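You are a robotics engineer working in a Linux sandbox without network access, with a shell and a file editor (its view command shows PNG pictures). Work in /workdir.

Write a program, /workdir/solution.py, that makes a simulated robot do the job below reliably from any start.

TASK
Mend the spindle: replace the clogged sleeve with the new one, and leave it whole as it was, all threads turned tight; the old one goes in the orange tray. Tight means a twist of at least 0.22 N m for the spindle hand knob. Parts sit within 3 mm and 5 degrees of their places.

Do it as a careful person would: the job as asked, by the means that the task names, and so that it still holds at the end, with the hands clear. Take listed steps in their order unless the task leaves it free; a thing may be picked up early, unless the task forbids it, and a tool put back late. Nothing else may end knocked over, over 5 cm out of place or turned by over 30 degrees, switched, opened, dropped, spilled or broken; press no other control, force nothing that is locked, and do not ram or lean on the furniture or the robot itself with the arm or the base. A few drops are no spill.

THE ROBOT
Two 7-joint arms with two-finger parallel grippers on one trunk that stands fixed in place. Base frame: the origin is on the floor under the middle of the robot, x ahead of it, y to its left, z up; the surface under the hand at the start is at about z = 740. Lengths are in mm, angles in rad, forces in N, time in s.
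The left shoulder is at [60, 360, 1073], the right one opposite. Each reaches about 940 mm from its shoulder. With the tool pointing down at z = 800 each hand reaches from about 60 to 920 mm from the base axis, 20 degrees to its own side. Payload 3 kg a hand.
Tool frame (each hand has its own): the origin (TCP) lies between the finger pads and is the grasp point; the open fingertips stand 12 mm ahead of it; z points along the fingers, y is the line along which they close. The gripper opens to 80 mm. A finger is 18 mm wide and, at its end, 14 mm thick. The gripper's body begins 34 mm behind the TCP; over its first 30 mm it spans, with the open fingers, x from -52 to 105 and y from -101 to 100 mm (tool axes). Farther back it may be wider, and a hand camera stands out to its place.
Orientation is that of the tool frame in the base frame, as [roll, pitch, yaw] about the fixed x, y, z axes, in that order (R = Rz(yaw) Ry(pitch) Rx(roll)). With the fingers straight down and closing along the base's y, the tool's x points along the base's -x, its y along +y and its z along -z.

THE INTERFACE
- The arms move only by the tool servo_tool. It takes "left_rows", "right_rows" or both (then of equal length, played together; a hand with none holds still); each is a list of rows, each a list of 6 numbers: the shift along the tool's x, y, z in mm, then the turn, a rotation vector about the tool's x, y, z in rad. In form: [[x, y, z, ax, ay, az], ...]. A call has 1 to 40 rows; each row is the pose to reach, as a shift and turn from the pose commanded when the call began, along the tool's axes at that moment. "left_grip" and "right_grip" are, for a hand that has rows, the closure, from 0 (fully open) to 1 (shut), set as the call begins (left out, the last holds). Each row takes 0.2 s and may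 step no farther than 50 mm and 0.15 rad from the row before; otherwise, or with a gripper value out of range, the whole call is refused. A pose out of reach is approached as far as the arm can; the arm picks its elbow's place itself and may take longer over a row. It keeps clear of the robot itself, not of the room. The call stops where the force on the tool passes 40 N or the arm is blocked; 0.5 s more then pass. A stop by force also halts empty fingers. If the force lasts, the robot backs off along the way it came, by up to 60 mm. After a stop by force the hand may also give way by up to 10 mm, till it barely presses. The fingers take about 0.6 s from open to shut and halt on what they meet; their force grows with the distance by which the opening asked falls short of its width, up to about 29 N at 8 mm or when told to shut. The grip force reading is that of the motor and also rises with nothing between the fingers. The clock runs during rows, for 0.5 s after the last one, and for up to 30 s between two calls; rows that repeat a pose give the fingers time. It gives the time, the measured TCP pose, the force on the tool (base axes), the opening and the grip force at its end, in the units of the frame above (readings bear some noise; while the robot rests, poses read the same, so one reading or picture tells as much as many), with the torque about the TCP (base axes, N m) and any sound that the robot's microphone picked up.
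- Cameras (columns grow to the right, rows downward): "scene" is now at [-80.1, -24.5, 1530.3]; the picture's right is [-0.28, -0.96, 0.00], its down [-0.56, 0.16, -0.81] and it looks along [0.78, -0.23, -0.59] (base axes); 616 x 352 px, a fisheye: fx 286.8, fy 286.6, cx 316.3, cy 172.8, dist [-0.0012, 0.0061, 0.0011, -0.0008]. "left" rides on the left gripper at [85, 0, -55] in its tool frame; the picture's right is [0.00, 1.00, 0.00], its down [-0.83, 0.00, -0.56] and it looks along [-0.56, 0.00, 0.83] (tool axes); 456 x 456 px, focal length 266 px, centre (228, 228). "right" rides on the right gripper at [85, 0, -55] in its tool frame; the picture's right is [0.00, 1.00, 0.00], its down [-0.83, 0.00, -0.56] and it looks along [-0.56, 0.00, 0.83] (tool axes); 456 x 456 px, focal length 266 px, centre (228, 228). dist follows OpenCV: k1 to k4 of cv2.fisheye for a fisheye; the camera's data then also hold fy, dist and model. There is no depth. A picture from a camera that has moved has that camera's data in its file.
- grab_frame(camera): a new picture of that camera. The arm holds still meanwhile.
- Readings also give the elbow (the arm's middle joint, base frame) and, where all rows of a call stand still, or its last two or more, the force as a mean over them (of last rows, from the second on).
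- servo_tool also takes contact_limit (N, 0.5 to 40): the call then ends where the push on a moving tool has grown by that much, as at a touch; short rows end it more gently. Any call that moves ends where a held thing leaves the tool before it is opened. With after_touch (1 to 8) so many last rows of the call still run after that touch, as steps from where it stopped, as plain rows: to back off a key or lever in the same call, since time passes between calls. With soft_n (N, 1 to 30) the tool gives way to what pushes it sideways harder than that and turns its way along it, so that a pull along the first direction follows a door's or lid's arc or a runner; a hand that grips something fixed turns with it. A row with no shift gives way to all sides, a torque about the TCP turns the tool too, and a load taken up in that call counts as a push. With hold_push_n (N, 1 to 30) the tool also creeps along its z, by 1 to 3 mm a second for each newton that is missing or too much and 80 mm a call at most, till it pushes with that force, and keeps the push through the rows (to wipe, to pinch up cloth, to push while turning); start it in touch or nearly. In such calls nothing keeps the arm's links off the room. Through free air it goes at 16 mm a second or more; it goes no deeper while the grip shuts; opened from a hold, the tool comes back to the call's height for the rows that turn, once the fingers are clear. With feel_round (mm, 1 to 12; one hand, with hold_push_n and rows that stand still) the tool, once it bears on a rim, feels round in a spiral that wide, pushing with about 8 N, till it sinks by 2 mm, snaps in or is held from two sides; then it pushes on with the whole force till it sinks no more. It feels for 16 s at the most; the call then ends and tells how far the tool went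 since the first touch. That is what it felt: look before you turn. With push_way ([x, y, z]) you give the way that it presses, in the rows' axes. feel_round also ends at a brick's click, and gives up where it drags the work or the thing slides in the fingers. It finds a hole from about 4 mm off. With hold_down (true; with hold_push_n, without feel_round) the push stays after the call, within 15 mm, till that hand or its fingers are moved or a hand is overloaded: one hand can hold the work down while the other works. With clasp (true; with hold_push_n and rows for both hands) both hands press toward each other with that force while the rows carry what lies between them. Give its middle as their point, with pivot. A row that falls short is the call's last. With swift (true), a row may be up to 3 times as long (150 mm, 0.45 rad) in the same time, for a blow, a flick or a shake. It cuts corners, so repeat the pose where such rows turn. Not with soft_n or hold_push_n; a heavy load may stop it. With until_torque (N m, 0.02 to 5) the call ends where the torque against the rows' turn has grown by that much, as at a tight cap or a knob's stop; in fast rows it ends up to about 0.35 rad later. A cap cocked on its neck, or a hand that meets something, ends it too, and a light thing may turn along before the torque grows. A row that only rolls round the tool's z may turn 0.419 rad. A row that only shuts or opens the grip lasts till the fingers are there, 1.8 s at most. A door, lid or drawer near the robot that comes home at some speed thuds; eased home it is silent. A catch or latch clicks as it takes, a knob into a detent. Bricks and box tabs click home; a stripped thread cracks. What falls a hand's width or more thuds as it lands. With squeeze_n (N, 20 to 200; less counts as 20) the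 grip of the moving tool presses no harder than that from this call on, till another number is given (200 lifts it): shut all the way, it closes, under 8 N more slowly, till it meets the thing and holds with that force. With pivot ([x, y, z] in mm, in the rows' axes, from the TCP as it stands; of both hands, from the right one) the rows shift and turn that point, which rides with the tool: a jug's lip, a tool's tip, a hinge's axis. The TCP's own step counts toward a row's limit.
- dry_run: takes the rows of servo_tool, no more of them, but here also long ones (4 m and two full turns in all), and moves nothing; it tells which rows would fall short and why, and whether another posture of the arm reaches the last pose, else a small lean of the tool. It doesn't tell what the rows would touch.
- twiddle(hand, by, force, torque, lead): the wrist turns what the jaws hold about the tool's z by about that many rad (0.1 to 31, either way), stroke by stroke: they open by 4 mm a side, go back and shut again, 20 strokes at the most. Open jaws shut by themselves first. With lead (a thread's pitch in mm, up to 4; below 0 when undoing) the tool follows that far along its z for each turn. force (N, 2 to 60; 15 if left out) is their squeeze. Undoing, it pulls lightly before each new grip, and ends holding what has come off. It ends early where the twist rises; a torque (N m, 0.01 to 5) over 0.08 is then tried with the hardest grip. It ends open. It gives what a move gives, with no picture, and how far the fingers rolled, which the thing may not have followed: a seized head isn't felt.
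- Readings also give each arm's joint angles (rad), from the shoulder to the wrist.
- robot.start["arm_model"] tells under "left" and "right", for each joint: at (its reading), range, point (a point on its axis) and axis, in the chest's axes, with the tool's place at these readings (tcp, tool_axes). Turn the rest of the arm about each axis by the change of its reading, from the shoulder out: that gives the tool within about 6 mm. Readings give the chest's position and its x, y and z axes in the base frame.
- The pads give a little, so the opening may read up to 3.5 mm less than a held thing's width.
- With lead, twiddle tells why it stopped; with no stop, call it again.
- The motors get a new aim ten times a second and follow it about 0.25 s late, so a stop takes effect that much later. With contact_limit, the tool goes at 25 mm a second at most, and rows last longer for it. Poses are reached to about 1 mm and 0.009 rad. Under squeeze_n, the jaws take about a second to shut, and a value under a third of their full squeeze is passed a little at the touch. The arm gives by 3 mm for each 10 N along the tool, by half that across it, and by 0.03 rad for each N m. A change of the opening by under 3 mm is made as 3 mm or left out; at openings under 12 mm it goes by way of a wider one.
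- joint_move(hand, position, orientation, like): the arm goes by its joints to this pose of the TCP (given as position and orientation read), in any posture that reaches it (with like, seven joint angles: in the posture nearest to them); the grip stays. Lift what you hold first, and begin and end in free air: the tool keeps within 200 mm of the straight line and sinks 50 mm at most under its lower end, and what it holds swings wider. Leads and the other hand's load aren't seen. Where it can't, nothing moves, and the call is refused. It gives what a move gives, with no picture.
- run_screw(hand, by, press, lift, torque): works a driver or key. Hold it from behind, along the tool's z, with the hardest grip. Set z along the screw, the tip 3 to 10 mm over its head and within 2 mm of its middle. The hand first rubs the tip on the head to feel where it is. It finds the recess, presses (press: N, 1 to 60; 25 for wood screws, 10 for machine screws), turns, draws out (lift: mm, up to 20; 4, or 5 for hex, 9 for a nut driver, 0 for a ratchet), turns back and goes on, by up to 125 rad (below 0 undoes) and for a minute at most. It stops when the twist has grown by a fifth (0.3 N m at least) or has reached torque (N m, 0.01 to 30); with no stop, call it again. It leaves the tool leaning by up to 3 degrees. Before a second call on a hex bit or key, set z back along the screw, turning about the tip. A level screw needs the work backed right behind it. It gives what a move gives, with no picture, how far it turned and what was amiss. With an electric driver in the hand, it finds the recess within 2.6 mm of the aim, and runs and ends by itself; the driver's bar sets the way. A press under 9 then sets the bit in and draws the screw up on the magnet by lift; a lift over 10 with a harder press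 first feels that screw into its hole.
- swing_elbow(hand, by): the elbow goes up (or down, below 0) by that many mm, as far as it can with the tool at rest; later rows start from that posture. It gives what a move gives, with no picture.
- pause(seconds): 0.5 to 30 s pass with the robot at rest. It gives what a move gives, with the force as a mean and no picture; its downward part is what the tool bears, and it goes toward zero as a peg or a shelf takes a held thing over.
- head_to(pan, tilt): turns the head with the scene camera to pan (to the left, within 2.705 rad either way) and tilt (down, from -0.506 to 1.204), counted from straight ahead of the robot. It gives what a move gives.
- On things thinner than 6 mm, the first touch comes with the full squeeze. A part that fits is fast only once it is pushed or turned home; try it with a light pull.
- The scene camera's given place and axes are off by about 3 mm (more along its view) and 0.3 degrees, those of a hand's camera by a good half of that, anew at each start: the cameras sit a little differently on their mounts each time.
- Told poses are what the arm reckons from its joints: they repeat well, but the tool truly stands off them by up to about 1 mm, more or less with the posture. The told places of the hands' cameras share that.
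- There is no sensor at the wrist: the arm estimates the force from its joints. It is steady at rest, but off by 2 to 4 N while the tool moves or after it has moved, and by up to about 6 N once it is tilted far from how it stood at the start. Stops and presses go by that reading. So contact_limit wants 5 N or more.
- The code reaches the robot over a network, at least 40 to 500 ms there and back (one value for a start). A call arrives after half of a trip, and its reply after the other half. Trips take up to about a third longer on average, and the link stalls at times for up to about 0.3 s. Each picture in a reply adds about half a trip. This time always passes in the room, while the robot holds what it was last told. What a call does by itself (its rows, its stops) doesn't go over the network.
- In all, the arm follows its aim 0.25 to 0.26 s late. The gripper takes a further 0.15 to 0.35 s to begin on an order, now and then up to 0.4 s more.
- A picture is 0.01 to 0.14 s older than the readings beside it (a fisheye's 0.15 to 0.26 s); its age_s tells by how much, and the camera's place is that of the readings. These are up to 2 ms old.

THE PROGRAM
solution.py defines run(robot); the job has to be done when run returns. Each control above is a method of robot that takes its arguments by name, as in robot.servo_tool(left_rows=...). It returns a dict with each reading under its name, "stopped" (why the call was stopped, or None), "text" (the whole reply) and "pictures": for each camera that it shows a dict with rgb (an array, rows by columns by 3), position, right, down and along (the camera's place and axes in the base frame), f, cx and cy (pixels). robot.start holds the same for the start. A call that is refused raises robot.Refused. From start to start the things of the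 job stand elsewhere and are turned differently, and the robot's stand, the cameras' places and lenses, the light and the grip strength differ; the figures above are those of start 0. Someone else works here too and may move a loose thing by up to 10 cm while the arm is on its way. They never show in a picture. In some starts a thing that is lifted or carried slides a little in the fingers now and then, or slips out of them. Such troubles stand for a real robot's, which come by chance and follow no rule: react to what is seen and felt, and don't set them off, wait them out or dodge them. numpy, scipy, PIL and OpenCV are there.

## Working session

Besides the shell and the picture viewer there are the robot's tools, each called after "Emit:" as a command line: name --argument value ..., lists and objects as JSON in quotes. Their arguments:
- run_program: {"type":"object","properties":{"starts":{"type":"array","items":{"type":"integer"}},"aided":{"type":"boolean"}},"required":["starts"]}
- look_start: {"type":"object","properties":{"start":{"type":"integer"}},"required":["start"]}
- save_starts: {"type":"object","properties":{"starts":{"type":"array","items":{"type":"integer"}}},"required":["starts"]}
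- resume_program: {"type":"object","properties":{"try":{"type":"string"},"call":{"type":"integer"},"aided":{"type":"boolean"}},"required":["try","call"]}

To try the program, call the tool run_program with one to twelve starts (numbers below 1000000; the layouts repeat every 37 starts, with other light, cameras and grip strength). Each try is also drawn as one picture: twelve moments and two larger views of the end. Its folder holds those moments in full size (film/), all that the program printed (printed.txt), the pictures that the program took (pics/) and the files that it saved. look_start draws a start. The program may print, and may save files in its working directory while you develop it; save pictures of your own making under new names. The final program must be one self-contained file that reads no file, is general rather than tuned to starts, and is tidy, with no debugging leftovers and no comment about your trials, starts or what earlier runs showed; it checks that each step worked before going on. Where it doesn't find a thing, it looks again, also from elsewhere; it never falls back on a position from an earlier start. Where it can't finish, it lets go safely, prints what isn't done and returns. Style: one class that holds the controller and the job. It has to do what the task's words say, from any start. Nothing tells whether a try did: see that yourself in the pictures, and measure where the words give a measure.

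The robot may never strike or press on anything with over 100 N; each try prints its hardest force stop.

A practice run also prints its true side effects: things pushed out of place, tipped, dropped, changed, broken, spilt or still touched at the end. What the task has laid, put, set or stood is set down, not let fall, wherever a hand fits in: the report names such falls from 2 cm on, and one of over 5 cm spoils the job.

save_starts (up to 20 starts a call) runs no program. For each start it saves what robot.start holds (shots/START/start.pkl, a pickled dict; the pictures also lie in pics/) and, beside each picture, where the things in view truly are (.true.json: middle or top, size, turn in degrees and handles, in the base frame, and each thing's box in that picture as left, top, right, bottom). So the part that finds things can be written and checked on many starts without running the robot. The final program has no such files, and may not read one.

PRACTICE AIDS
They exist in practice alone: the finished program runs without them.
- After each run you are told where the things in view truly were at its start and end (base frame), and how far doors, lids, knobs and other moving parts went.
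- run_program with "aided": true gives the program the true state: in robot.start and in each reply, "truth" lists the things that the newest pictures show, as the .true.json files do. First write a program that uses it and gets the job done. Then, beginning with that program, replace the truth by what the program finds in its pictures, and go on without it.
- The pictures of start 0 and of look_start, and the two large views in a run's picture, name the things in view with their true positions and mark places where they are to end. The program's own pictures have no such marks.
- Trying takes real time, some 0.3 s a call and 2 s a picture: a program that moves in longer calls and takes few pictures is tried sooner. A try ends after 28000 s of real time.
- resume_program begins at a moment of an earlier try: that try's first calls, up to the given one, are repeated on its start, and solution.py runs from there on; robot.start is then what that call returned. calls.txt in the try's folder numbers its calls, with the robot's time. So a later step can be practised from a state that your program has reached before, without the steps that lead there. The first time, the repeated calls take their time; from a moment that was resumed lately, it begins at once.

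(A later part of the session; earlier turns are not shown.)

```bash
cd /workdir && wc -l src/*.py && cat src/a_head.py
```

```text
  627 src/a_head.py
  998 src/b_job.py
   65 src/c_debug.py
   28 src/x1.py
   16 src/x2.py
    6 src/x3.py
    6 src/x4.py
 1746 total
"""Replace the clogged sleeve of the sanding spindle.

Lengths are in mm and angles in rad. Poses are 4 x 4 matrices in the base frame; a part's
frame sits in the middle of its foot, with z along its axis.
"""
import cv2
import numpy as np
from numpy.linalg import inv as inverse
from scipy.spatial.distance import cdist
from scipy.spatial.transform import Rotation

TABLE = 740.0
HANDS = {"left": 1, "right": -1}
DOWN = np.diag([-1.0, 1.0, -1.0, 1.0])

# Outlines (radius, height) of the round things, and each part's height on the spindle.
SLEEVE = [(22.3, 0), (25.3, 0), (25.3, 55), (22.3, 55)]
PROFILES = {
    "stand": [(0, 0), (70.8, 0), (70.8, 14.4), (26.5, 14.4), (26.5, 22.5), (21, 22.5), (21, 76),
              (20, 77), (4.7, 77), (4.7, 119), (3.9, 120), (0, 120)],
    "old sleeve": SLEEVE,
    "new sleeve": SLEEVE,
    "flange": [(5.5, 0), (26.7, 0), (26.7, 4), (13.9, 4), (13.9, 15.2), (5.5, 15.2)],
    "collar": [(5.5, 0), (10.8, 0), (10.8, 14.8), (5.5, 14.8)],
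    "knob": [(0, 12), (4.2, 12), (4.2, 0), (9.7, 0), (9.7, 13.1), (19.3, 13.1), (19.9, 14.1), (19.9, 23.3),
             (19.3, 24.4), (18.1, 25.3), (0, 25.3)],
}
SEATS = {"old sleeve": 24.0, "new sleeve": 24.0, "flange": 79.0, "collar": 94.0, "knob": 109.0}
DRUM_TOP, SHAFT_TOP, PITCH, LOBES = 77.0, 120.0, 1.5, 0.086

# How each part is held: the TCP's height over its foot, the tool's lean, and the jaws' opening.
# The sleeve is held with the hand leaning so that the palm passes beside the shaft.
# The floors are the heights over a part's foot down to which the fingertips may reach in other holds.
GRIPS = {"old sleeve": (58.0, 0.58, 49.5), "new sleeve": (56.0, 0.58, 49.5), "flange": (17.8, 0.0, 27.0),
         "collar": (14.0, 0.0, 21.0), "knob": (22.5, 0.0, 36.8)}
FINGER_FLOORS = {"old sleeve": (42, 30), "new sleeve": (42, 30), "flange": (5.8,), "collar": (2,), "knob": (10.5,)}
SLEEVE_STOP = 83.0  # the TCP's lowest height over the table with a sleeve, the palm just off the shaft
SLEEVE_PINCH = 46.0  # the opening asked on a sleeve: a full grip would crush the card
ROLL_RANGE = 2.65
SIXTH = np.pi / 3

# Colours as ranges of log(red / green), log(green / blue) and brightness, after white balance.
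COLOURS = {
    "teal": ((-0.30, -0.09), (-0.08, 0.04), (0.55, 2.0)),
    "print": ((-0.70, -0.24), (-0.10, 0.06), (0.10, 0.62)),
    "mat": ((-0.45, -0.09), (0.06, 0.30), (0.15, 0.95)),
    "red": ((0.45, 1.50), (-0.05, 0.30), (0.20, 0.95)),
    "orange": ((0.09, 0.70), (0.16, 1.20), (0.74, 2.0)),
    "dark": ((-0.09, 0.09), (-0.16, 0.04), (0.0, 0.56)),
    "white": ((-0.06, 0.08), (-0.06, 0.10), (0.62, 2.0)),
    "metal": ((-0.07, 0.05), (-0.16, -0.01), (0.45, 2.0)),
    "tan": ((0.03, 0.22), (0.12, 0.34), (0.25, 0.90)),
    "brass": ((0.00, 0.30), (0.36, 1.50), (0.20, 2.0)),
}
# Rounds of places (x, y to the hand's own side, yaw) from which the hands look over the table.
STATIONS = ([(600, 200, 0.0), (640, 200, np.pi)], [(700, 60, -1.3), (560, 430, 0.3), (520, 60, -2.6)])
# Heights and wrist twists from which the spindle is measured.
CALIBRATION = ((190, 0.8), (190, 2.3), (190, -0.8), (190, -2.3), (162, -2.3), (162, 0.8))
GRID_STEP = 5.0
GRID = np.stack(np.meshgrid(np.arange(200, 1250, GRID_STEP), np.arange(-700, 700, GRID_STEP),
                            indexing="ij"), -1)


# ---------------------------------------------------------------- geometry

def frame(position=(0, 0, 0), turn=(0, 0, 0)):
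    pose = np.eye(4)
    pose[:3, :3] = cv2.Rodrigues(np.array(turn, float))[0]
    pose[:3, 3] = position
    return pose


def apply(pose, points):
    return np.asarray(points, float) @ pose[:3, :3].T + pose[:3, 3]


def as_row(pose):
    """Shift and rotation vector of a pose."""
    return np.r_[pose[:3, 3], Rotation.from_matrix(pose[:3, :3]).as_rotvec()]


def raised(pose, height):
    return frame((0, 0, height)) @ pose


def yawed(angle):
    return frame(turn=(0, 0, angle))


def lean_of(axis):
    """Rotation vector of the shortest turn from straight up to this direction."""
    side = np.hypot(axis[0], axis[1])
    if side < 1e-9:
        return np.array([0.0 if axis[2] > 0 else np.pi, 0.0, 0.0])
    return np.array([-axis[1], axis[0], 0.0]) / side * np.arctan2(side, axis[2])


def nearest_turn(pose, like, step):
    """This pose, turned about its own z by whole steps till it is most like the other."""
    change = inverse(pose) @ like
    return pose @ yawed(step * np.round(np.arctan2(change[1, 0], change[0, 0]) / step))


def grid_distance(point):
    return np.linalg.norm(GRID - point[:2], axis=-1)


def ring(radius, height, count=16):
    angle = np.arange(count) * 2 * np.pi / count
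    return np.c_[radius * np.cos(angle), radius * np.sin(angle), np.full(count, float(height))]


def lattice(xs, ys, zs):
    return np.stack(np.meshgrid(xs, ys, zs, indexing="ij"), -1).reshape(-1, 3).astype(float)


def on_leaflet(across, up):
    """Points of the leaflet's sloping face in its own frame."""
    across, up = np.broadcast_arrays(across, up)
    return np.stack([across, -96 + 0.4975 * up, 0.8675 * up], -1).reshape(-1, 3)


def build_shape(name):
    """Mesh, sharp rims and filled cross-section of a round thing."""
    corners = np.array(PROFILES[name], float)
    sides = np.roll(corners, -1, 0) - corners
    lengths = np.linalg.norm(sides, axis=1)
    bends = np.sum(sides * np.roll(sides, 1, 0), 1) / (lengths * np.roll(lengths, 1))
    outline, sharp = [], []
    for corner, side, length, bend in zip(corners, sides, lengths, bends):
        count = int(np.ceil(length / 4)) if side[1] else 1
        outline += [corner + side * i / count for i in range(count)]
        sharp += [bend < 0.75 and corner[0] > 0] + [False] * (count - 1)
    radius, height = np.array(outline).T[:, :, None]
    angle = np.arange(72) * np.pi / 36
    lobes = LOBES if name == "knob" else 0.0
    radius = radius * (1 - lobes * np.cos(6 * angle) * (radius > 15))
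    mesh = np.dstack([radius * np.cos(angle), radius * np.sin(angle), height + 0 * angle])
    along = np.roll(mesh, -1, 0) - mesh
    around = np.roll(mesh, -1, 1) - mesh
    section = np.zeros((500, 320), np.uint8)
    cv2.fillPoly(section, [np.round(corners * 4 + [0, 4]).astype(np.int32)], 1)
    return {"mesh": mesh, "sharp": np.array(sharp), "lobes": lobes, "along": along,
            "around": around + np.roll(around, 1, 1),
            "normals": np.cross(around + np.roll(around, -1, 0), along),
            "section": cv2.erode(section, np.ones((5, 5), np.uint8)) > 0,
            "radius": corners[:, 0].max(), "height": corners[:, 1].max()}


SHAPES = {name: build_shape(name) for name in PROFILES}


def middle_of(name, pose):
    return pose @ frame((0, 0, SHAPES[name]["height"] / 2))


def is_standing(pose):
    """Whether this is the pose of a part that stands upright on the table itself."""
    return pose[2, 2] > 0.99999 and abs(pose[2, 3] - TABLE) < 0.01


def lowest_point(name, pose):
    """Height over the table of the part's lowest point."""
    return apply(pose, SHAPES[name]["mesh"])[..., 2].min() - TABLE


def way_up(pose):
    """The direction from which a part is approached: along its axis, unless it has fallen over."""
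    return pose[:3, 2] if pose[2, 2] > 0.8 else np.array([0, 0, 1.0])


def entry_height(name):
    """The height at which a part meets the drum or the shaft."""
    return DRUM_TOP if "sleeve" in name else SHAFT_TOP


def is_inside(name, points):
    shape = SHAPES[name]
    radius = np.hypot(points[..., 0], points[..., 1])
    if shape["lobes"]:
        wave = np.cos(6 * np.arctan2(points[..., 1], points[..., 0]))
        radius = radius / (1 - shape["lobes"] * wave * (radius > 15))
    return shape["section"][np.clip(points[..., 2] * 4 + 4.5, 0, 499).astype(int),
                            np.clip(radius * 4 + 0.5, 0, 319).astype(int)]


# ---------------------------------------------------------------- pictures

def project(view, points, camera=None):
    local = apply(inverse(view["pose"] if camera is None else camera), points)
    sideways, depth = local[..., :2], np.maximum(local[..., 2:], 1.0)
    if view["dist"] is None:
        return view["centre"] + view["focal"] * sideways / depth
    radius = np.linalg.norm(sideways, axis=-1, keepdims=True) + 1e-9
    angle = np.arctan2(radius, depth)
    angle = angle * np.polyval([*view["dist"][::-1], 1], angle ** 2)
    return view["centre"] + view["focal"] * sideways * angle / radius


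def sample(image, pixels):
    """Values of an image at an (n, m, 2) array of pixels; zero beyond its borders."""
    return cv2.remap(image, pixels.astype(np.float32), None, cv2.INTER_LINEAR)


def white_of(rgb):
    pixels = rgb.reshape(-1, 3)[::5].astype(float)
    pale = pixels[(pixels.min(1) > 0.72 * pixels.max(1)) & (pixels.max(1) > 110)]
    unclipped = pale[pale.max(1) < 252]
    if len(unclipped) < 100:
        return np.array([225.0, 218.0, 203.0])
    unclipped = unclipped[unclipped.sum(1) >= np.median(unclipped.sum(1))]
    tint = np.median(unclipped / unclipped.mean(1, keepdims=True), 0)
    return tint * np.percentile(pale.mean(1), 70)


def make_view(picture, white):
    pose = frame(picture["position"])
    axes = np.array([picture["right"], picture["down"], picture["along"]], float).T
    pose[:3, :3] = Rotation.from_matrix(axes).as_matrix()
    image = cv2.GaussianBlur(picture["rgb"].astype(np.float32), (0, 0), 0.7)
    even = (image + 6) / (white + 6)
    even[(np.median(image, 2) > 245) & (image.min(2) > 205)] = 1.1
    chroma = [np.log(even[..., 0] / even[..., 1]), np.log(even[..., 1] / even[..., 2]), even.max(2)]
    return {"pose": pose, "image": image, "chroma": chroma, "dist": picture.get("dist"),
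            "centre": np.array([picture["cx"], picture["cy"]]) - 0.5,
            "focal": np.array([picture["f"], picture.get("fy", picture["f"])]),
            "open": np.ones(image.shape[:2], np.float32), "maps": {}}


def blank_out(view, points):
    """Mark what these points span in the picture as not to be trusted."""
    hull = cv2.convexHull(np.clip(project(view, points), -2000, 2000).astype(np.int32))
    cv2.fillConvexPoly(view["open"], hull, 0.0)
    cv2.polylines(view["open"], [hull], True, 0.0, 4)


def colour_map(view, colour):
    if colour not in view["maps"]:
        inside = [np.clip(0.5 + np.minimum(value - low, high - value) / 0.04, 0, 1)
                  for value, (low, high) in zip(view["chroma"], COLOURS[colour])]
        view["maps"][colour] = np.min(inside, 0).astype(np.float32)
    return view["maps"][colour] * view["open"]


def colour_share(views, colour, points):
    """For an (n, m, 3) array of points: the share of the views that show the colour there."""
    hits = seen = 0.0
    for view in views:
        pixels = project(view, points)
        hits = hits + sample(colour_map(view, colour), pixels)
        seen = seen + sample(view["open"], pixels)
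    return hits / (seen + 0.2 * (len(views) > 1) + 1e-3), seen


def covers(view, colours, points, share):
    """Whether these colours cover this share of the points, as far as the view shows them."""
    pixels = project(view, points[None])
    hits, seen = sum(sample(colour_map(view, colour), pixels) for colour in colours), sample(view["open"], pixels)
    return np.sum(seen * (hits < 0.3)) < (1 - share) * seen.sum() + 1


def shows_colour(views, name, pose):
    """Whether the views show the part's own colour at this pose."""
    shape = SHAPES[name]
    points = apply(pose, ring(shape["radius"] - 2.5, shape["height"] * 0.7, 24))
    return np.sort(colour_share(views, PATTERNS[name][0][0], points[None])[0][0])[-6] > 0.25


def match_pattern(views, pattern, yaws=(0.0,), allowed=True, count=1):
    """Best places on the table for a pattern of (colour, weight, points), as (score, pose)."""
    layers = {}
    for colour, _, points in pattern:
        for height in np.unique(np.round(points[:, 2] / 10) * 10):
            level = np.dstack([GRID, np.full(GRID.shape[:2], TABLE + height)])
            layers[colour, height] = np.pad(colour_share(views, colour, level)[0], 60)
    rows, columns = GRID.shape[:2]
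    scores = np.zeros((len(yaws), rows, columns), np.float32)
    for score, yaw in zip(scores, yaws):
        for colour, weight, points in pattern:
            cells = np.round(apply(yawed(yaw), points)[:, :2] / GRID_STEP).astype(int) + 60
            for (i, j), height in zip(cells, np.round(points[:, 2] / 10) * 10):
                score += weight / len(points) * layers[colour, height][i:i + rows, j:j + columns]
    best = np.where(allowed, cv2.GaussianBlur(scores.max(0), (0, 0), 0.8), -1)
    found = []
    for _ in range(count):
        i, j = np.unravel_index(best.argmax(), best.shape)
        found.append((best[i, j], frame((*GRID[i, j], TABLE), (0, 0, yaws[scores[:, i, j].argmax()]))))
        best[grid_distance(GRID[i, j]) < 30] = -1
    return found


def visible_edges(view, bodies, others=()):
    """Points on the edges that the bodies show to the camera, and their normals in the picture."""
    eye = view["pose"][:3, 3]
    points, tangents = [], []
    for name, pose in bodies:
        shape = SHAPES[name]
        mesh = shape["mesh"]
        front = np.sum(shape["normals"] * (apply(inverse(pose), eye) - mesh), -1) > 0
        below = np.roll(front, 1, 0)
        rims = ((front != below) | (shape["sharp"][:, None] & front)) & (np.hypot(*mesh.T[:2]).T > 1)
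        rims[np.hypot(*mesh[:, 0, :2].T) < 12, 1::2] = False
        flanks = front != np.roll(front, 1, 1)
        points.append(apply(pose, np.r_[mesh[rims], (mesh + shape["along"] / 2)[flanks]]))
        tangents.append(np.r_[shape["around"][rims], shape["along"][flanks]] @ pose[:3, :3].T)
    points, tangents = np.concatenate(points), np.concatenate(tangents)
    sight = (eye - points) / np.linalg.norm(eye - points, axis=1, keepdims=True)
    rays = points[:, None] + sight[:, None] * np.arange(1.5, 130, 2.5)[:, None]
    pixels = project(view, points)
    shown = sample(view["open"], pixels[None])[0] > 0.99
    for name, pose in [*bodies, *others]:
        shown &= ~is_inside(name, apply(inverse(pose), rays)).any(1)
    way = project(view, points + 0.01 * tangents) - pixels
    way /= np.linalg.norm(way, axis=1, keepdims=True) + 1e-12
    return points[shown], (way[:, ::-1] * [1, -1])[shown]


def nearest_edges(view, pixels, normals, reach):
    """Distance along each normal to the likeliest edge in the picture, and that edge's strength."""
    steps = np.arange(-reach - 1.5, reach + 1.6, 0.5)
    lines = pixels[:, None] + steps[:, None] * normals[:, None]
    beside = (normals[:, ::-1] * [1, -1])[:, None]
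    values = sum(sample(view["image"], lines + beside * shift) for shift in (-1, 0, 1)) / 3
    slope = np.linalg.norm(values[:, 2:] - values[:, :-2], axis=-1)
    before, middle, after = slope[:, :-2], slope[:, 1:-1], slope[:, 2:]
    steps = steps[2:-2]
    strength = middle ** 2 / (middle ** 2 + 64) * ((middle >= before) & (middle > after))
    pick = np.arange(len(pixels)), np.argmax(strength * np.exp(-(steps / reach) ** 2), 1)
    curve = np.minimum(before[pick] - 2 * middle[pick] + after[pick], -1e-6)
    return steps[pick[1]] + np.clip((before[pick] - after[pick]) / (4 * curve), -0.3, 0.3), strength[pick]


def slope_maps(view):
    """Edge strength across each of eight directions, blurred, stacked in one array."""
    if "slopes" not in view["maps"]:
        smooth = cv2.GaussianBlur(view["image"], (0, 0), 0.9)
        across, down = np.gradient(smooth, axis=(1, 0))
        slopes = np.array([np.sum((np.cos(a) * across + np.sin(a) * down) ** 2, -1)
                           for a in np.arange(8) * np.pi / 8])
        slopes = np.maximum(slopes - np.roll(slopes, 4, 0), 0)
        view["maps"]["slopes"] = np.array([cv2.GaussianBlur(s / (s + 50), (0, 0), 1.0) for s in slopes])
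    return view["maps"]["slopes"] * view["open"]


def slide_search(views, bodies, others, reach):
    """The level shift within reach at which the bodies' edges best meet those in the pictures."""
    steps = np.linspace(-reach, reach, 2 * int(np.ceil(reach / 1.2)) + 1)
    shifts = lattice(steps, steps, [0])
    total, count = np.zeros(len(shifts)), 20
    for view in views:
        points, normals = visible_edges(view, bodies, others)
        points, normals = points[::2], normals[::2]
        slopes = slope_maps(view)
        bins = np.round(np.arctan2(normals[:, 1], normals[:, 0]) * 8 / np.pi).astype(int) % 8
        pixels = np.round(project(view, points + shifts[:, None])).astype(int)
        pixels = np.clip(pixels, 0, np.array(slopes.shape[:0:-1]) - 1)
        total += slopes[bins, pixels[..., 1], pixels[..., 0]].sum(1)
        count += len(points)
    return total.max() / count, frame(shifts[total.argmax()])


def fit_edges(views, bodies, others, pivot, freedom, mount_freedom=(0, 0, 0, 0, 0, 0),
              reaches=(5, 4, 3, 2.5, 2, 2)):
    """Move the bodies about a pivot frame, and the camera on its mount, till the edges agree.

    The freedoms give how far each of the six coordinates may be expected to be off.
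    Returns the share of edges that agree, the bodies' motion and the mount's correction.
    """
    scale = np.r_[freedom, mount_freedom].astype(float)
    free = np.flatnonzero(scale)
    state = np.zeros(12)

    def changes(values):
        values = values * scale
        return pivot @ frame(values[:3], values[3:6]) @ inverse(pivot), frame(values[6:9], values[9:])

    for reach in reaches:
        motion, mount = changes(state)
        nudges = [changes(state + 1e-3 * np.eye(12)[k]) for k in free]
        slopes, gaps, strengths = [np.zeros((0, len(free)))], [[]], [[]]
        for told in views:
            view = {**told, "pose": told["pose"] @ mount}
            points, normals = visible_edges(view, [(n, motion @ p) for n, p in bodies], others)
            if len(points):
                pixels = project(view, points)
                gap, strength = nearest_edges(view, pixels, normals, reach)
                rest = apply(inverse(motion), points)
                moved = np.array([project(view, apply(m, rest), told["pose"] @ c) for m, c in nudges])
                slopes.append(np.sum((moved - pixels) * normals, -1).T / 1e-3)
                gaps.append(gap)
                strengths.append(strength)
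        slopes, gaps, strengths = map(np.concatenate, (slopes, gaps, strengths))
        step = np.zeros(len(free))
        for width in (reach / 2, reach / 3, reach / 4):
            weights = 0.3 * strengths / (1 + ((gaps - slopes @ step) / width) ** 2)
            step = np.linalg.solve(slopes.T * weights @ slopes + np.eye(len(free)),
                                   slopes.T * weights @ gaps - state[free])
        state[free] += step
    agreed = np.sum(strengths * np.exp(-((gaps - slopes @ step) / 1.2) ** 2)) / (len(gaps) + 10)
    return (agreed, *changes(state))


# ---------------------------------------------------------------- patterns for the wide search

def tray_pattern():
    floor = lattice(np.linspace(-45, 45, 4), np.linspace(-55, 55, 4), [4])
    rim, beyond = (np.r_[lattice([-65 - out, 65 + out], np.linspace(-60, 60, 5), [height]),
                         lattice(np.linspace(-50, 50, 5), [-75 - out, 75 + out], [height])]
                   for out, height in ((-7, 30), (12, 30)))
    return [("orange", 0.4, floor), ("orange", 0.6, rim), ("orange", -0.6, beyond)]


def leaflet_pattern():
    discs = [(125, 67, 40, 40), (-25, 46, 40, 17), (-152, 175, 34, 16)]
    circle = ring(1, 0, 12)
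    inside, outside = (np.concatenate([on_leaflet(u + (a + out) * circle[:, 0], v + (b + out) * circle[:, 1])
                                       for u, v, a, b in discs]) for out in (0, 22))
    return [("print", 1.0, inside), ("print", -1.0, outside)]


def blob_pattern(colour, radius, height):
    return [(colour, 1.0, np.r_[ring(radius / 2, height, 4), ring(radius, height, 8)]),
            (colour, -1.0, ring(1.5 * radius + 18, height))]


PATTERNS = {
    "stand": [("teal", 0.8, np.r_[ring(62, 18), ring(45, 18)]), ("teal", -0.8, ring(88, 18)),
              ("dark", 0.1, ring(6, 130, 4))],
    "tray": tray_pattern(),
    "leaflet": leaflet_pattern(),
    "new sleeve": blob_pattern("red", 24, 30),
    "old sleeve": blob_pattern("tan", 24, 30),
    "flange": blob_pattern("metal", 20, 10),
    "collar": blob_pattern("brass", 7, 10),
    "knob": blob_pattern("dark", 13, 20),
}


def resting_poses(name):
    """The ways in which a part can come to rest, with its middle over the origin."""
    radius, height = SHAPES[name]["radius"], SHAPES[name]["height"]

    def rest(level, tilt, bearing=0.0, spin=0.0):
        return frame((0, 0, level), (0, 0, bearing)) @ frame(turn=(0, tilt, 0)) @ frame(
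            (0, 0, -height / 2), (0, 0, spin))

    spins = np.arange(4) * SIXTH / 4 if name == "knob" else [0.0]
    poses = [rest(height / 2 + floor, 0, 0, spin) for floor in (0, 12) for spin in spins]
    if name in ("knob", "flange"):
        poses += [rest(height / 2 + floor, np.pi, 0, spin) for floor in (0, 12) for spin in spins]
    if name == "knob":
        poses += [rest(17.5, tilt, bearing) for tilt in (1.0, np.pi / 2) for bearing in np.arange(12) * np.pi / 6]
    elif name != "flange":
        poses += [rest(radius, np.pi / 2, bearing) for bearing in np.arange(12) * np.pi / 12]
    if name != "knob":
        poses += [rest(height / 2 + 7, 0.31, bearing) for bearing in np.arange(8) * np.pi / 4]
    return poses


# ---------------------------------------------------------------- room for the arm

def build_clouds():
    """Points on the surface of each thing, in its own frame."""
    clouds = {name: shape["mesh"][::2, ::6].reshape(-1, 3) for name, shape in SHAPES.items()}
    clouds["stand"] = np.r_[ring(72, 16, 32), ring(50, 16), ring(27, 24), ring(22, 50, 8),
                            ring(22, DRUM_TOP, 12), ring(5, 100, 4), ring(5, SHAFT_TOP, 4)]
    clouds["tray"] = np.r_[lattice([-65, 65], np.linspace(-75, 75, 13), [35]),
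                           lattice(np.linspace(-65, 65, 11), [-75, 75], [35])]
    across = np.linspace(-212, 212, 25)
    clouds["leaflet"] = np.r_[on_leaflet(across[:, None], np.linspace(0, 308, 18)),
                              lattice(across[::2], np.linspace(-60, 96, 5), [3]),
                              lattice(across[::2], [75], np.linspace(40, 200, 5))]
    clouds["parked hand"] = lattice([-55, 25, 105], np.linspace(-100, 100, 5), [-200, -120, -40, 10])
    return clouds


CLOUDS = build_clouds()


def shoulder(hand):
    return np.array([60.0, 360.0 * HANDS[hand], 1073.0])


def other_hand(hand):
    return "right" if hand == "left" else "left"


def parking_pose(hand):
    return frame((400, 540 * HANDS[hand], 1130)) @ DOWN


def meeting_pose(hand, back, lean, roll):
    """Pose this far to the hand's own side of the place where the two hands meet, leaning toward it."""
    side = HANDS[hand]
    return frame((480, back * side, 1150), (-lean * side, 0, 0)) @ yawed(roll * side) @ DOWN


def middle_yaw(hand, position):
    """The tool's yaw at which the wrist is in the middle of its range."""
    way = position - shoulder(hand)
    return np.arctan2(way[1], way[0]) - HANDS[hand] * np.pi / 4


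def split_pose(hand, tool):
    """Position, lean from upright and yaw of the tool, the yaw within the wrist's range."""
    lean = lean_of(-tool[:3, 2])
    level = frame(turn=-lean) @ tool @ DOWN
    middle = middle_yaw(hand, tool[:3, 3])
    yaw = middle + (np.arctan2(level[1, 0], level[0, 0]) - middle + np.pi) % (2 * np.pi) - np.pi
    return np.r_[tool[:3, 3], lean[:2], yaw]


def path_between(hand, start, goal, step):
    first, last = split_pose(hand, start), split_pose(hand, goal)
    change = last - first
    count = max(np.linalg.norm(change[:3]) / step, np.linalg.norm(change[3:] * [1.5, 1.5, 1]) / 0.135)
    return [frame(v[:3], (*v[3:5], 0)) @ yawed(v[5]) @ DOWN
            for v in np.linspace(first, last, int(count) + 2)[1:]]


def arm_spheres(hand, tool):
    """Centres and radii of spheres round the forearm, elbow up, and the reach left over."""
    upper, lower = 326.6, 392.8
    root, axis = shoulder(hand), tool[:3, 2]
    head = tool[:3, 3] - 207 * axis
    inward = root - head - axis * ((root - head) @ axis)
    wrist = head + 88 * inward / np.linalg.norm(inward)
    span = np.linalg.norm(wrist - root)
    ahead = (wrist - root) / span
    up = np.array([0, 0, 1.0]) - ahead * ahead[2]
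    up /= np.linalg.norm(up)
    foot = min((upper ** 2 - lower ** 2 + span ** 2) / (2 * span), upper)
    elbow = root + ahead * foot + up * np.sqrt(upper ** 2 - foot ** 2)
    back = (elbow - wrist) / np.linalg.norm(elbow - wrist)
    over = up - back * (up @ back)
    forearm = (384 * back + 82.5 * over / np.linalg.norm(over)) / lower
    aside = 70 * np.array([ahead[1], -ahead[0], 0.0])
    near = wrist + np.arange(0, 201, 40)[:, None] * forearm
    centres = np.r_[near + aside, near - aside, wrist + np.arange(0, 385, 48)[:, None] * forearm,
                    head + np.array([-50, 0, 50, 100])[:, None] * axis, [elbow]]
    return centres, np.r_[np.full(12, 50.0), np.full(13, 56.0), 65.0], upper + lower - span


def hand_boxes(opening):
    """Lower and upper corners, in the tool frame, of the body, the camera and the two fingers."""
    jaw = opening / 2
    return np.array([[(-36, -101, -60), (36, 101, -34)], [(-52, -101, -110), (52, 101, -55)],
                     [(0, -45, -110), (107, 45, -38)],
                     [(-10, jaw, -12), (10, jaw + 15, 12)], [(-10, -jaw - 15, -12), (10, -jaw, 12)],
                     [(-13, jaw, -34), (13, jaw + 30, -12)], [(-13, -jaw - 30, -34), (13, -jaw, -12)]])


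def clears_table(tool, opening):
    lows = tool[2, 3] + np.min(hand_boxes(opening) * tool[2, :3], 1).sum(1) - TABLE
    return lows.min() > 0.8 and lows[:3].min() > 5


def clearance(hand, tool, cloud, opening, load=None):
    """The least gap between the cloud and the arm, hand or load, and the reach left over."""
    centres, radii, slack = arm_spheres(hand, tool)
    gap = np.min(cdist(centres, cloud).min(1) - radii)
    local = apply(inverse(tool), cloud)
    local = local[np.linalg.norm(local, axis=1) < 260]
    boxes = hand_boxes(opening)
    if len(local):
        beyond = np.maximum(boxes[:, :1] - local, local - boxes[:, 1:])
        gap = min(gap, np.min(np.linalg.norm(np.maximum(beyond, 0), axis=-1) + np.minimum(beyond.max(-1), 0)))
        if load:
            shape, inside = SHAPES[load[0]], apply(inverse(load[1]), local)
            beyond = np.c_[np.hypot(inside[:, 0], inside[:, 1]) - shape["radius"],
                           np.abs(inside[:, 2] - shape["height"] / 2) - shape["height"] / 2]
            gap = min(gap, np.min(np.linalg.norm(np.maximum(beyond, 0), axis=1) + np.minimum(beyond.max(1), 0)))
    if not clears_table(tool, opening):
        gap = min(gap, -10.0)
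    return min(gap, np.min(centres[:, 2] - radii) - TABLE), slack


def merit(hand, tool, cloud, opening, load=None):
    """How well a pose suits the arm, up to about 60; below zero it will not do."""
    gap, slack = clearance(hand, tool, cloud, opening, load)
    parts = split_pose(hand, tool)
    twist, lean = abs(parts[5] - middle_yaw(hand, parts[:3])), np.hypot(*parts[3:5])
    if gap < 3 or slack < 1 or twist > ROLL_RANGE - 0.6 * lean:
        return min(gap, slack, 0) - 10
    return max(1.0, min(gap, 45) + 2.5 * np.sqrt(min(slack, 60)) - 1.5 * twist - 4 * lean)


def within_reach(hand, tool):
    """This pose, drawn level toward the shoulder as far as the reach demands."""
    inward = (shoulder(hand) - tool[:3, 3]) * [1, 1, 0]
    while arm_spheres(hand, tool)[2] < 2 and np.linalg.norm(inward) > 300:
        tool = frame(5 * inward / np.linalg.norm(inward)) @ tool
        inward = (shoulder(hand) - tool[:3, 3]) * [1, 1, 0]
    return tool


# ---------------------------------------------------------------- holds

def hold_at(height, lean):
    """Pose of the tool in a part's frame, with the jaws closing along the part's x."""
    return frame((0, 0, height), (0, 0, np.pi / 2)) @ frame(turn=(0, lean, 0)) @ DOWN


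def build_holds(name):
    """Every hold in which a part can be picked up and then stood on the table."""
    holds = [hold_at(floor + 12 * np.cos(lean) + 10 * abs(np.sin(lean)), lean)
             for floor in FINGER_FLOORS[name] for lean in (0, 0.3, -0.3, 0.55, 0.8, 1.0)]
    if name == "collar":
        holds += [frame((0, 6, 0)) @ hold for hold in holds[-2:]]
    if name == "knob":
        holds += [yawed(SIXTH / 2) @ hold for hold in holds[-3:]]
    return [hold for hold in holds if clears_table(raised(hold, TABLE), 80)]


# The hold for work at the spindle, the holds for carrying, and those for a part that lies on its head.
EXACT = {name: [hold_at(*grip[:2])] for name, grip in GRIPS.items()}
LOOSE = {name: EXACT[name] + build_holds(name) for name in GRIPS}
UPTURNED = {"knob": [frame((0, 0, -2))], "flange": [frame((0, 0, 1))]}


def is_upturned(name, pose):
    return name in UPTURNED and pose[2, 2] < -0.5


def wide_for(name, pose=None):
    """The jaws' opening with which a part is approached and left."""
    return 80.0 if pose is not None and is_upturned(name, pose) else GRIPS[name][2] + 24
```

```bash
cd /workdir && sed -n 1,420p src/b_job.py
```

```text
# ---------------------------------------------------------------- the job

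class SpindleJob:
    """Controller and job. One hand works at a time while the other is parked.

    A step that goes wrong raises RuntimeError; things are then looked for anew and the step is
    redone. LookupError ends the job.
    """

    def __init__(self, robot):
        self.robot = robot
        self.now = robot.start
        self.hand = self.main = "left"  # the hand that moves, and the one that works at the spindle
        self.aims = {hand: self.pose(hand) for hand in HANDS}
        self.mounts = {camera: np.eye(4) for camera in (*HANDS, "scene")}
        self.whites = {}
        self.places = {}
        self.stack = ["old sleeve", "flange", "collar", "knob"]  # what is on the spindle, from below
        self.held = self.grip = None  # the part in the hand, and its pose in the tool
        self.least_width = self.pressed = 0.0
        self.free = self.mat = None  # for each cell of the grid, how far it lies inside these areas
        self.table = True
        self.tight_height = SEATS["knob"]

    # ------------------------------------------------------------ readings and moves

    def reading(self, name):
        return np.array(self.now[f"{self.hand}_{name}"], float)

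    def pose(self, hand=None):
        hand = hand or self.hand
        turn = Rotation.from_euler("xyz", self.now[hand + "_orientation"]).as_rotvec()
        return frame(self.now[hand + "_position"], turn)

    def twist(self):
        """The tool's yaw, counted from the middle of the wrist's range."""
        parts = split_pose(self.hand, self.pose())
        return parts[5] - middle_yaw(self.hand, parts[:3])

    def foot_height(self):
        """Height of the held part's foot over the table."""
        return (self.pose() @ self.grip)[2, 3] - TABLE

    def call(self, control, **arguments):
        try:
            self.now = {**self.now, **getattr(self.robot, control)(**arguments)}
        except self.robot.Refused as refusal:
            raise RuntimeError(f"a call was refused: {refusal}") from refusal
        return self.now

    def servo(self, rows, opening=None, **options):
        """Play rows from the commanded pose and keep track of it. True unless the call was stopped."""
        options[self.hand + "_rows"] = np.array(rows, float).tolist()
        if opening is not None:
            options[self.hand + "_grip"] = 1 - opening / 80
        stopped = self.call("servo_tool", **options)["stopped"]
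        aim = self.aims[self.hand] @ frame(rows[-1][:3], rows[-1][3:])
        miss = as_row(inverse(aim) @ self.pose())
        give = 2.2 + 0.35 * np.linalg.norm(self.reading("force")) + self.pressed
        adrift = np.linalg.norm(miss[:3]) > give or np.linalg.norm(miss[3:]) > 0.05
        self.aims[self.hand] = self.pose() if stopped or adrift else aim
        if stopped:
            self.pressed = 0.0
        if self.held:
            if stopped:
                self.call("pause", seconds=0.8)
            if self.reading("grip_width") < self.least_width:
                name, self.held = self.held, None
                self.places[name] = self.pose() @ self.grip
                raise RuntimeError(f"the {name} left the fingers")
        return not stopped

    def glide(self, goal, step=35.0, opening=None, **options):
        """Move in a straight line. True unless something stopped the hand."""
        path = path_between(self.hand, self.aims[self.hand], goal, step)
        while path:
            back = inverse(self.aims[self.hand])
            rows = [as_row(back @ pose) for pose in path[:38]]
            rows = rows[:20] if max(np.linalg.norm(row[3:]) for row in rows) > 2.5 else rows
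            if not self.servo(rows, opening, **options):
                return False
            path = path[len(rows):] and path_between(self.hand, self.aims[self.hand], goal, step)
        return True

    def rise(self, height, step=12.0):
        return self.glide(within_reach(self.hand, raised(self.aims[self.hand], max(height, 0))), step)

    def settle(self, goal):
        """Go to a pose close by and correct what the arm misses it by."""
        self.glide(goal, 12)
        for _ in range(4):
            miss = as_row(inverse(goal) @ self.pose())
            if np.linalg.norm(miss[:3] * [1, 1, 0.6]) < 0.6 and np.linalg.norm(miss[3:5]) < 0.005:
                break
            self.aims[self.hand] = goal @ frame(0.7 * miss[:3], 0.7 * miss[3:])
            self.glide(goal, 12)

    def open_jaws(self, opening):
        self.held = None
        self.servo([np.zeros(6)], opening)

    def shut_jaws(self, name, exact=True):
        """Grip a part: a sleeve lightly, anything else with the full force."""
        asked, squeeze = (SLEEVE_PINCH, 20) if "sleeve" in name else (0.0, 200)
        self.servo([np.zeros(6)], asked, squeeze_n=squeeze)
        width = self.reading("grip_width")
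        self.least_width = (asked + min(width, GRIPS[name][2])) / 2
        if width < asked + 1 or exact and not -4.5 < width - GRIPS[name][2] < 3:
            raise RuntimeError(f"the jaws did not get the {name}")

    def press(self, depth):
        """Aim this far below the held part's place, so that the yielding arm bears down on it."""
        change, self.pressed = depth - self.pressed, max(depth, self.pressed)
        if change and self.glide(raised(self.aims[self.hand], -change), 4):
            self.pressed = depth

    def comes_free(self):
        """Pull lightly at the held part: one that is fast holds the hand back."""
        rest, height = self.aims[self.hand], self.pose()[2, 3]
        for lift in (2.5, 4.0, 5.5, 7.0):
            self.glide(raised(rest, lift), 3)
            if self.pose()[2, 3] > height + 1.8:
                return True
            if self.reading("force")[2] < -6:
                break
        self.glide(rest, 4)
        return False

    def cloud(self, without=(), hand=None):
        """Points on everything that a hand has to keep clear of."""
        things = {**self.places, "parked hand": parking_pose(other_hand(hand or self.hand))}
        return np.concatenate([apply(pose, CLOUDS[name]) for name, pose in things.items()
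                               if name != self.held and name not in without])

    def lift_elbow(self):
        """Keep the elbow at the top of its circle, where the planning expects it."""
        sag = arm_spheres(self.hand, self.pose())[0][-1, 2] - self.reading("elbow")[2]
        if sag > 25:
            self.call("swing_elbow", hand=self.hand, by=float(sag - 5))

    def travel(self, goal):
        """Move to a pose by the lowest way that keeps arm, hand and load clear of everything."""
        hand, start, cloud = self.hand, self.aims[self.hand], self.cloud()
        load = (self.held, self.grip) if self.held else None
        width = self.reading("grip_width") if load else 80
        ends = [(end[:3, 3], clearance(hand, end, cloud, width, load)[0]) for end in (start, goal)]

        def spare(pose):
            needed = min(30, *(gap + 0.25 * np.linalg.norm(pose[:3, 3] - end) for end, gap in ends))
            return clearance(hand, pose, cloud, width, load)[0] - needed + 3

        routes = []
        lowest = max(start[2, 3], goal[2, 3]) if load else max(min(start[2, 3], goal[2, 3]), TABLE + 95)
        for level in np.arange(min(lowest, 1160), 1161, 25):
            stops = [within_reach(hand, raised(end, max(0, level - end[2, 3]))) for end in (start, goal)]
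            stops = [start, *stops, goal]
            worst = min(spare(pose) for a, b in zip(stops, stops[1:]) for pose in path_between(hand, a, b, 15))
            routes.append((min(worst, 0), -level, stops))
            if worst >= 0:
                break
        stops = max(routes, key=lambda route: route[:2])[2]
        step, opening = (25, None) if load else (40, 80)
        for before, stop in zip(stops, stops[1:]):
            if not np.allclose(before, stop, atol=1e-3):
                self.lift_elbow()
                if not self.glide(stop, step, opening):
                    raise RuntimeError("the arm met something on its way")
        if np.linalg.norm(self.pose()[:3, 3] - goal[:3, 3]) > 10:
            raise RuntimeError("the arm fell short")

    def use(self, hand):
        if hand != self.hand:
            self.travel(parking_pose(self.hand))
            self.hand = hand

    # ------------------------------------------------------------ looking over the table

    def look(self, camera=None, at_load=False):
        """A new view, with the fingers blanked out, and the held part too unless it is wanted."""
        camera = camera or self.hand
        picture = self.call("grab_frame", camera=camera)["pictures"][camera]
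        if camera not in self.whites:
            self.whites[camera] = white_of(picture["rgb"])
        view = make_view(picture, self.whites[camera])
        view["pose"] = view["pose"] @ self.mounts[camera]
        view["open"][[0, -1]] = view["open"][:, [0, -1]] = 0
        if camera in HANDS:
            view["open"][-16:] = 0
            jaw = self.reading("grip_width") / 2
            for side in (-1, 1):
                pad = lattice([-9, 9], side * (jaw + np.array([1, 15])), [-10, 10])
                shank = np.r_[lattice([-11, 11], side * (jaw + np.array([4, 18])), [0]),
                              lattice([-14, 14], side * (jaw + np.array([5, 42])), [-45])]
                blank_out(view, apply(self.pose(), pad))
                blank_out(view, apply(self.pose(), shank))
            if self.held and not at_load:
                blank_out(view, apply(self.pose() @ self.grip, CLOUDS[self.held]))
        return view

    def bodies(self, without=()):
        return [(name, pose) for name, pose in self.places.items()
                if name in SHAPES and name != self.held and name not in without]

    def lookers(self):
        """The hands that are free to go and look, the moving one first."""
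        return [self.hand] if self.held else [self.hand, other_hand(self.hand)]

    def survey(self, stations):
        """Views of the table from high up by the hands, and one by the head."""
        views = []
        for hand in self.lookers():
            self.use(hand)
            for x, y, yaw in stations:
                self.travel(frame((x, y * HANDS[hand], 1130), (0, 0, yaw * HANDS[hand])) @ DOWN)
                views.append(self.look())
        self.travel(parking_pose(self.hand))
        self.call("head_to", pan=0.0, tilt=0.85)
        return views + [self.look("scene")]

    def views_of(self, point, height=170.0):
        """Two close views of a point on the table, some way apart."""
        options = []
        for hand in self.lookers():
            cloud = self.cloud(hand=hand)
            for level in (height, height + 80, min(height + 200, 400)):
                for yaw in np.arange(8) * np.pi / 4:
                    above = frame((*point[:2], TABLE + level), (0, 0, yaw)) @ DOWN
                    wanted = [above @ frame((0, side, 0)) for side in (-45, 45)]
                    pair = [within_reach(hand, pose) for pose in wanted]
                    rating = min(merit(hand, pose, cloud, 80) - 0.3 * np.linalg.norm(pose - ideal)
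                                 for pose, ideal in zip(pair, wanted))
                    options.append((rating - 0.1 * level + 8 * (hand == self.hand), hand, pair))
        _, hand, pair = max(options, key=lambda option: option[0])
        self.use(hand)
        views = []
        for pose in pair:
            self.travel(pose)
            views.append(self.look())
        return views

    def likely_places(self, name, views, count=1, allowed=True):
        """Where these views show the thing's colours, the likeliest place first."""
        yaws = {"tray": np.arange(36) * np.pi / 36, "leaflet": np.arange(120) * np.pi / 60}.get(name, [0.0])
        reach = np.min([grid_distance(shoulder(hand)) for hand in HANDS], 0)
        allowed = allowed & self.table & (reach < (1200 if name == "leaflet" else 960))
        if name in SEATS and "leaflet" in self.places:
            local = apply(inverse(self.places["leaflet"]), np.dstack([GRID, 0 * reach]))
            allowed &= (np.abs(local[..., 0]) > 215) | (local[..., 1] < -96) | (local[..., 1] > 400)
        least = {"stand": 0.35, "tray": 0.4, "leaflet": 0.24}.get(name, 0.08)
        return [pose for score, pose in match_pattern(views, PATTERNS[name], yaws, allowed, count)
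                if score > least]

    def candidates(self, name, last, count=1):
        """Yield places where the thing may be: first round where it was last, then all over the table."""
        views = self.views_of(last, 300)
        yield from self.likely_places(name, views, count, grid_distance(last) < 160)
        for stations in STATIONS:
            views += self.survey(stations)
            yield from self.likely_places(name, views, count)
        raise LookupError(f"the {name} was not found")

    def find_things(self):
        """Find the stand, the tray, the new sleeve and the leaflet, and the room on the table."""
        views = []
        for stations in STATIONS:
            views += self.survey(stations)
            for name in ("leaflet", "stand", "tray", "new sleeve"):
                for pose in self.likely_places(name, views):
                    self.places[name] = pose
            if len(self.places) == 4:
                break
        for name in ("stand", "tray"):
            if name not in self.places:
                raise LookupError(f"the {name} was not found")
        self.move_spindle(self.places["stand"])
        for view in views:
            for name in ("stand", "leaflet"):
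                if name in self.places:
                    blank_out(view, apply(self.places[name], CLOUDS[name]))
        level = np.dstack([GRID, np.full(GRID.shape[:2], TABLE)])
        mat, bare = (colour_share(views, colour, level)[0] for colour in ("mat", "white"))
        _, patches = cv2.connectedComponents((cv2.blur(mat + bare, (2, 2)) > 0.5).astype(np.uint8), None, 4)
        near = grid_distance(self.places["stand"][:3, 3]) < 200
        table = patches == np.argmax(np.bincount(patches[near], minlength=2)[1:]) + 1
        self.free, self.mat = (cv2.distanceTransform(area.astype(np.uint8), cv2.DIST_L2, 5) * GRID_STEP
                               for area in (table, table & (mat > bare)))
        outline = cv2.convexHull(cv2.findNonZero(table.astype(np.uint8)))
        self.table = cv2.fillConvexPoly(np.zeros(table.shape, np.uint8), outline, 1) > 0

    def search_tray(self):
        self.places["tray"] = next(self.candidates("tray", self.places["tray"][:3, 3]))

    def search_stand(self):
        stand = self.places["stand"]
        self.move_spindle(frame(next(self.candidates("stand", stand[:3, 3]))[:3, 3] - stand[:3, 3]) @ stand)

    def search_part(self, name):
        """Find a loose part anew and measure how it rests."""
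        last = middle_of(name, self.places.pop(name, self.places["stand"]))[:3, 3]
        if self.locate(name, last):
            return
        tried = [last]
        for place in self.candidates(name, last, 3):
            if min(np.linalg.norm((place[:3, 3] - point)[:2]) for point in tried) > 15:
                tried.append(place[:3, 3])
                if self.locate(name, tried[-1]):
                    return

    # ------------------------------------------------------------ measuring by eye

    def locate(self, name, point):
        """Fit a part, however it may rest, near a point. True if it is there."""
        views, others, trials = self.views_of(point), self.bodies([name]), []
        for rest in resting_poses(name):
            pose = frame((*point[:2], TABLE)) @ rest
            score, shift = slide_search(views, [(name, pose)], others, 22)
            trials.append((score, shift @ pose))
        fits, spin = [], 0.3 * (name == "knob")
        for _, pose in sorted(trials, key=lambda trial: -trial[0])[:6]:
            agreed, motion, _ = fit_edges(views, [(name, pose)], others, middle_of(name, pose),
                                          (6, 6, 6, 0.2, 0.2, spin))
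            fits.append((agreed * (-3 < lowest_point(name, motion @ pose) < 18), motion @ pose))
        agreed, pose = max(fits, key=lambda fit: fit[0])
        taken = any(np.linalg.norm((middle_of(*other) - middle_of(name, pose))[:3, 3]) < 15 for other in others)
        if agreed < 0.5 or taken or name in ("knob", "collar") and not shows_colour(views, name, pose):
            return False
        if pose[2, 2] > 0.99 and abs(pose[2, 3] - TABLE) < 4:
            upright = frame((*pose[:2, 3], TABLE), (0, 0, np.arctan2(pose[1, 0], pose[0, 0])))
            rival, motion, _ = fit_edges(views, [(name, upright)], others, upright, (3, 3, 0, 0, 0, spin))
            pose = motion @ upright if rival > agreed - 0.08 else pose
        self.places[name] = pose
        return True

    def sight_part(self, name, view):
        """Bring the known pose of a loose part up to date. Returns how far off it was."""
        pose, others = self.places[name], self.bodies([name])
        shift = slide_search([view], [(name, pose)], others, 10)[1]
        loose = 0.0 if is_standing(pose) else 1.0
        freedom = (3, 3, 0.5 * loose, 0.02 * loose, 0.02 * loose, 0.2 * (name == "knob"))
        mount = np.array([1, 1, 2, 0, 0, 0]) * (self.hand != self.main)
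        agreed, motion, _ = fit_edges([view], [(name, shift @ pose)], others,
                                      middle_of(name, shift @ pose), freedom, mount)
        if agreed < 0.42:
            raise RuntimeError(f"the {name} is not where it was")
        self.places[name] = motion @ shift @ pose
        return np.linalg.norm(self.places[name][:3, 3] - pose[:3, 3])

    def move_spindle(self, stand):
        """Note the stand's pose; the parts on it follow."""
        motion = stand @ inverse(self.places["stand"])
        self.places["stand"] = stand
        for name in self.stack:
            known = self.places.get(name)
            self.places[name] = raised(stand, SEATS[name]) if known is None else motion @ known

    def sight_spindle(self, view, reach=8, doubtful=None):
        """Bring the spindle's place up to date. Returns how far off it was.

        The knob and a doubtful part only count as hiding what lies under them.
        """
        before, sure, cover = self.places["stand"], [], []
        for name in ("stand", *self.stack):
            if name != self.held:
                (cover if name in ("knob", doubtful) else sure).append((name, self.places[name]))
        shift = slide_search([view], sure, cover, reach)[1]
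        sure, cover = ([(name, shift @ pose) for name, pose in group] for group in (sure, cover))
        agreed, motion, _ = fit_edges([view], sure, cover, shift @ before, (3, 3, 0, 0, 0, 0))
        if agreed < 0.4:
            raise RuntimeError("the spindle is not where it was")
        self.move_spindle(motion @ shift @ before)
        return np.linalg.norm(self.places["stand"][:3, 3] - before[:3, 3])

    def sight_mounted(self, name, view, anywhere=False):
        """Measure a part on the spindle, near its known height or anywhere along the shaft.

        Returns its height over its seat, or None if it is not there.
        """
        stand, others = self.places["stand"], self.bodies([name])
        heights = self.places[name][2, 3] - TABLE + np.array([-2, 0, 2])
        if anywhere:
            heights = np.arange(SEATS[name], entry_height(name) + 1, 2)
        sideways, spin, turns = (0.3, 0.3, np.arange(8) * SIXTH / 8) if name == "knob" else (1.5, 0.0, [0.0])
        pose = max((raised(stand, height) @ yawed(turn) for height in heights for turn in turns),
                   key=lambda start: slide_search([view], [(name, start)], others, 0)[0])
        agreed, motion, _ = fit_edges([view], [(name, pose)], others, pose, (sideways, sideways, 2, 0, 0, spin))
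        pose = motion @ pose
        offset = pose[:3, 3] - stand[:3, 3]
        if agreed < 0.48 or np.hypot(*offset[:2]) > 2.5:
            return None
        self.places[name] = pose
        return offset[2] - SEATS[name]

    def sight_load(self, view, loose=False):
        """Fit the held part in the fingers. Returns the fit and the part's pose in the tool.

        It may have sunk; that it has also swung is believed only if this fits clearly better.
        """
        tool, fits = self.pose(), []
        level = frame(tool[:3, 3]) @ yawed(np.arctan2(tool[1, 1], tool[0, 1]) - np.pi / 2)
        for sunk, swing in [(0, None), (4, None), (8, None), (12, None),
                            (0, 0), (3, 0.15), (3, -0.15), (3, 0.3), (3, -0.3)]:
            start = raised(level @ frame(turn=(0, swing or 0, 0)) @ inverse(level) @ tool @ self.grip, -sunk)
            stiff = swing is None and not loose
            freedom = (0.15, 0.3, 3, 0.002, 0.002, 0) if stiff else (2, 1, 3, 0.003, 0.1, 0)
            agreed, motion, _ = fit_edges([view], [(self.held, start)], [], level, freedom)
            fits.append((agreed + 0.14 * stiff - 0.003 * sunk, inverse(tool) @ motion @ start))
            if agreed > 0.66:
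                break
        return max(fits, key=lambda fit: fit[0])

    def check_load(self):
        """Look whether the held part has slid in the fingers and allow for it. True if it has."""
        agreed, grip = self.sight_load(self.look(at_load=True))
        change = as_row(inverse(self.grip) @ grip)
        slid = agreed > 0.5 and (np.linalg.norm(change[:3]) > 1.0 or np.linalg.norm(change[3:]) > 0.035)
        if slid:
            self.grip = grip
        return slid
```

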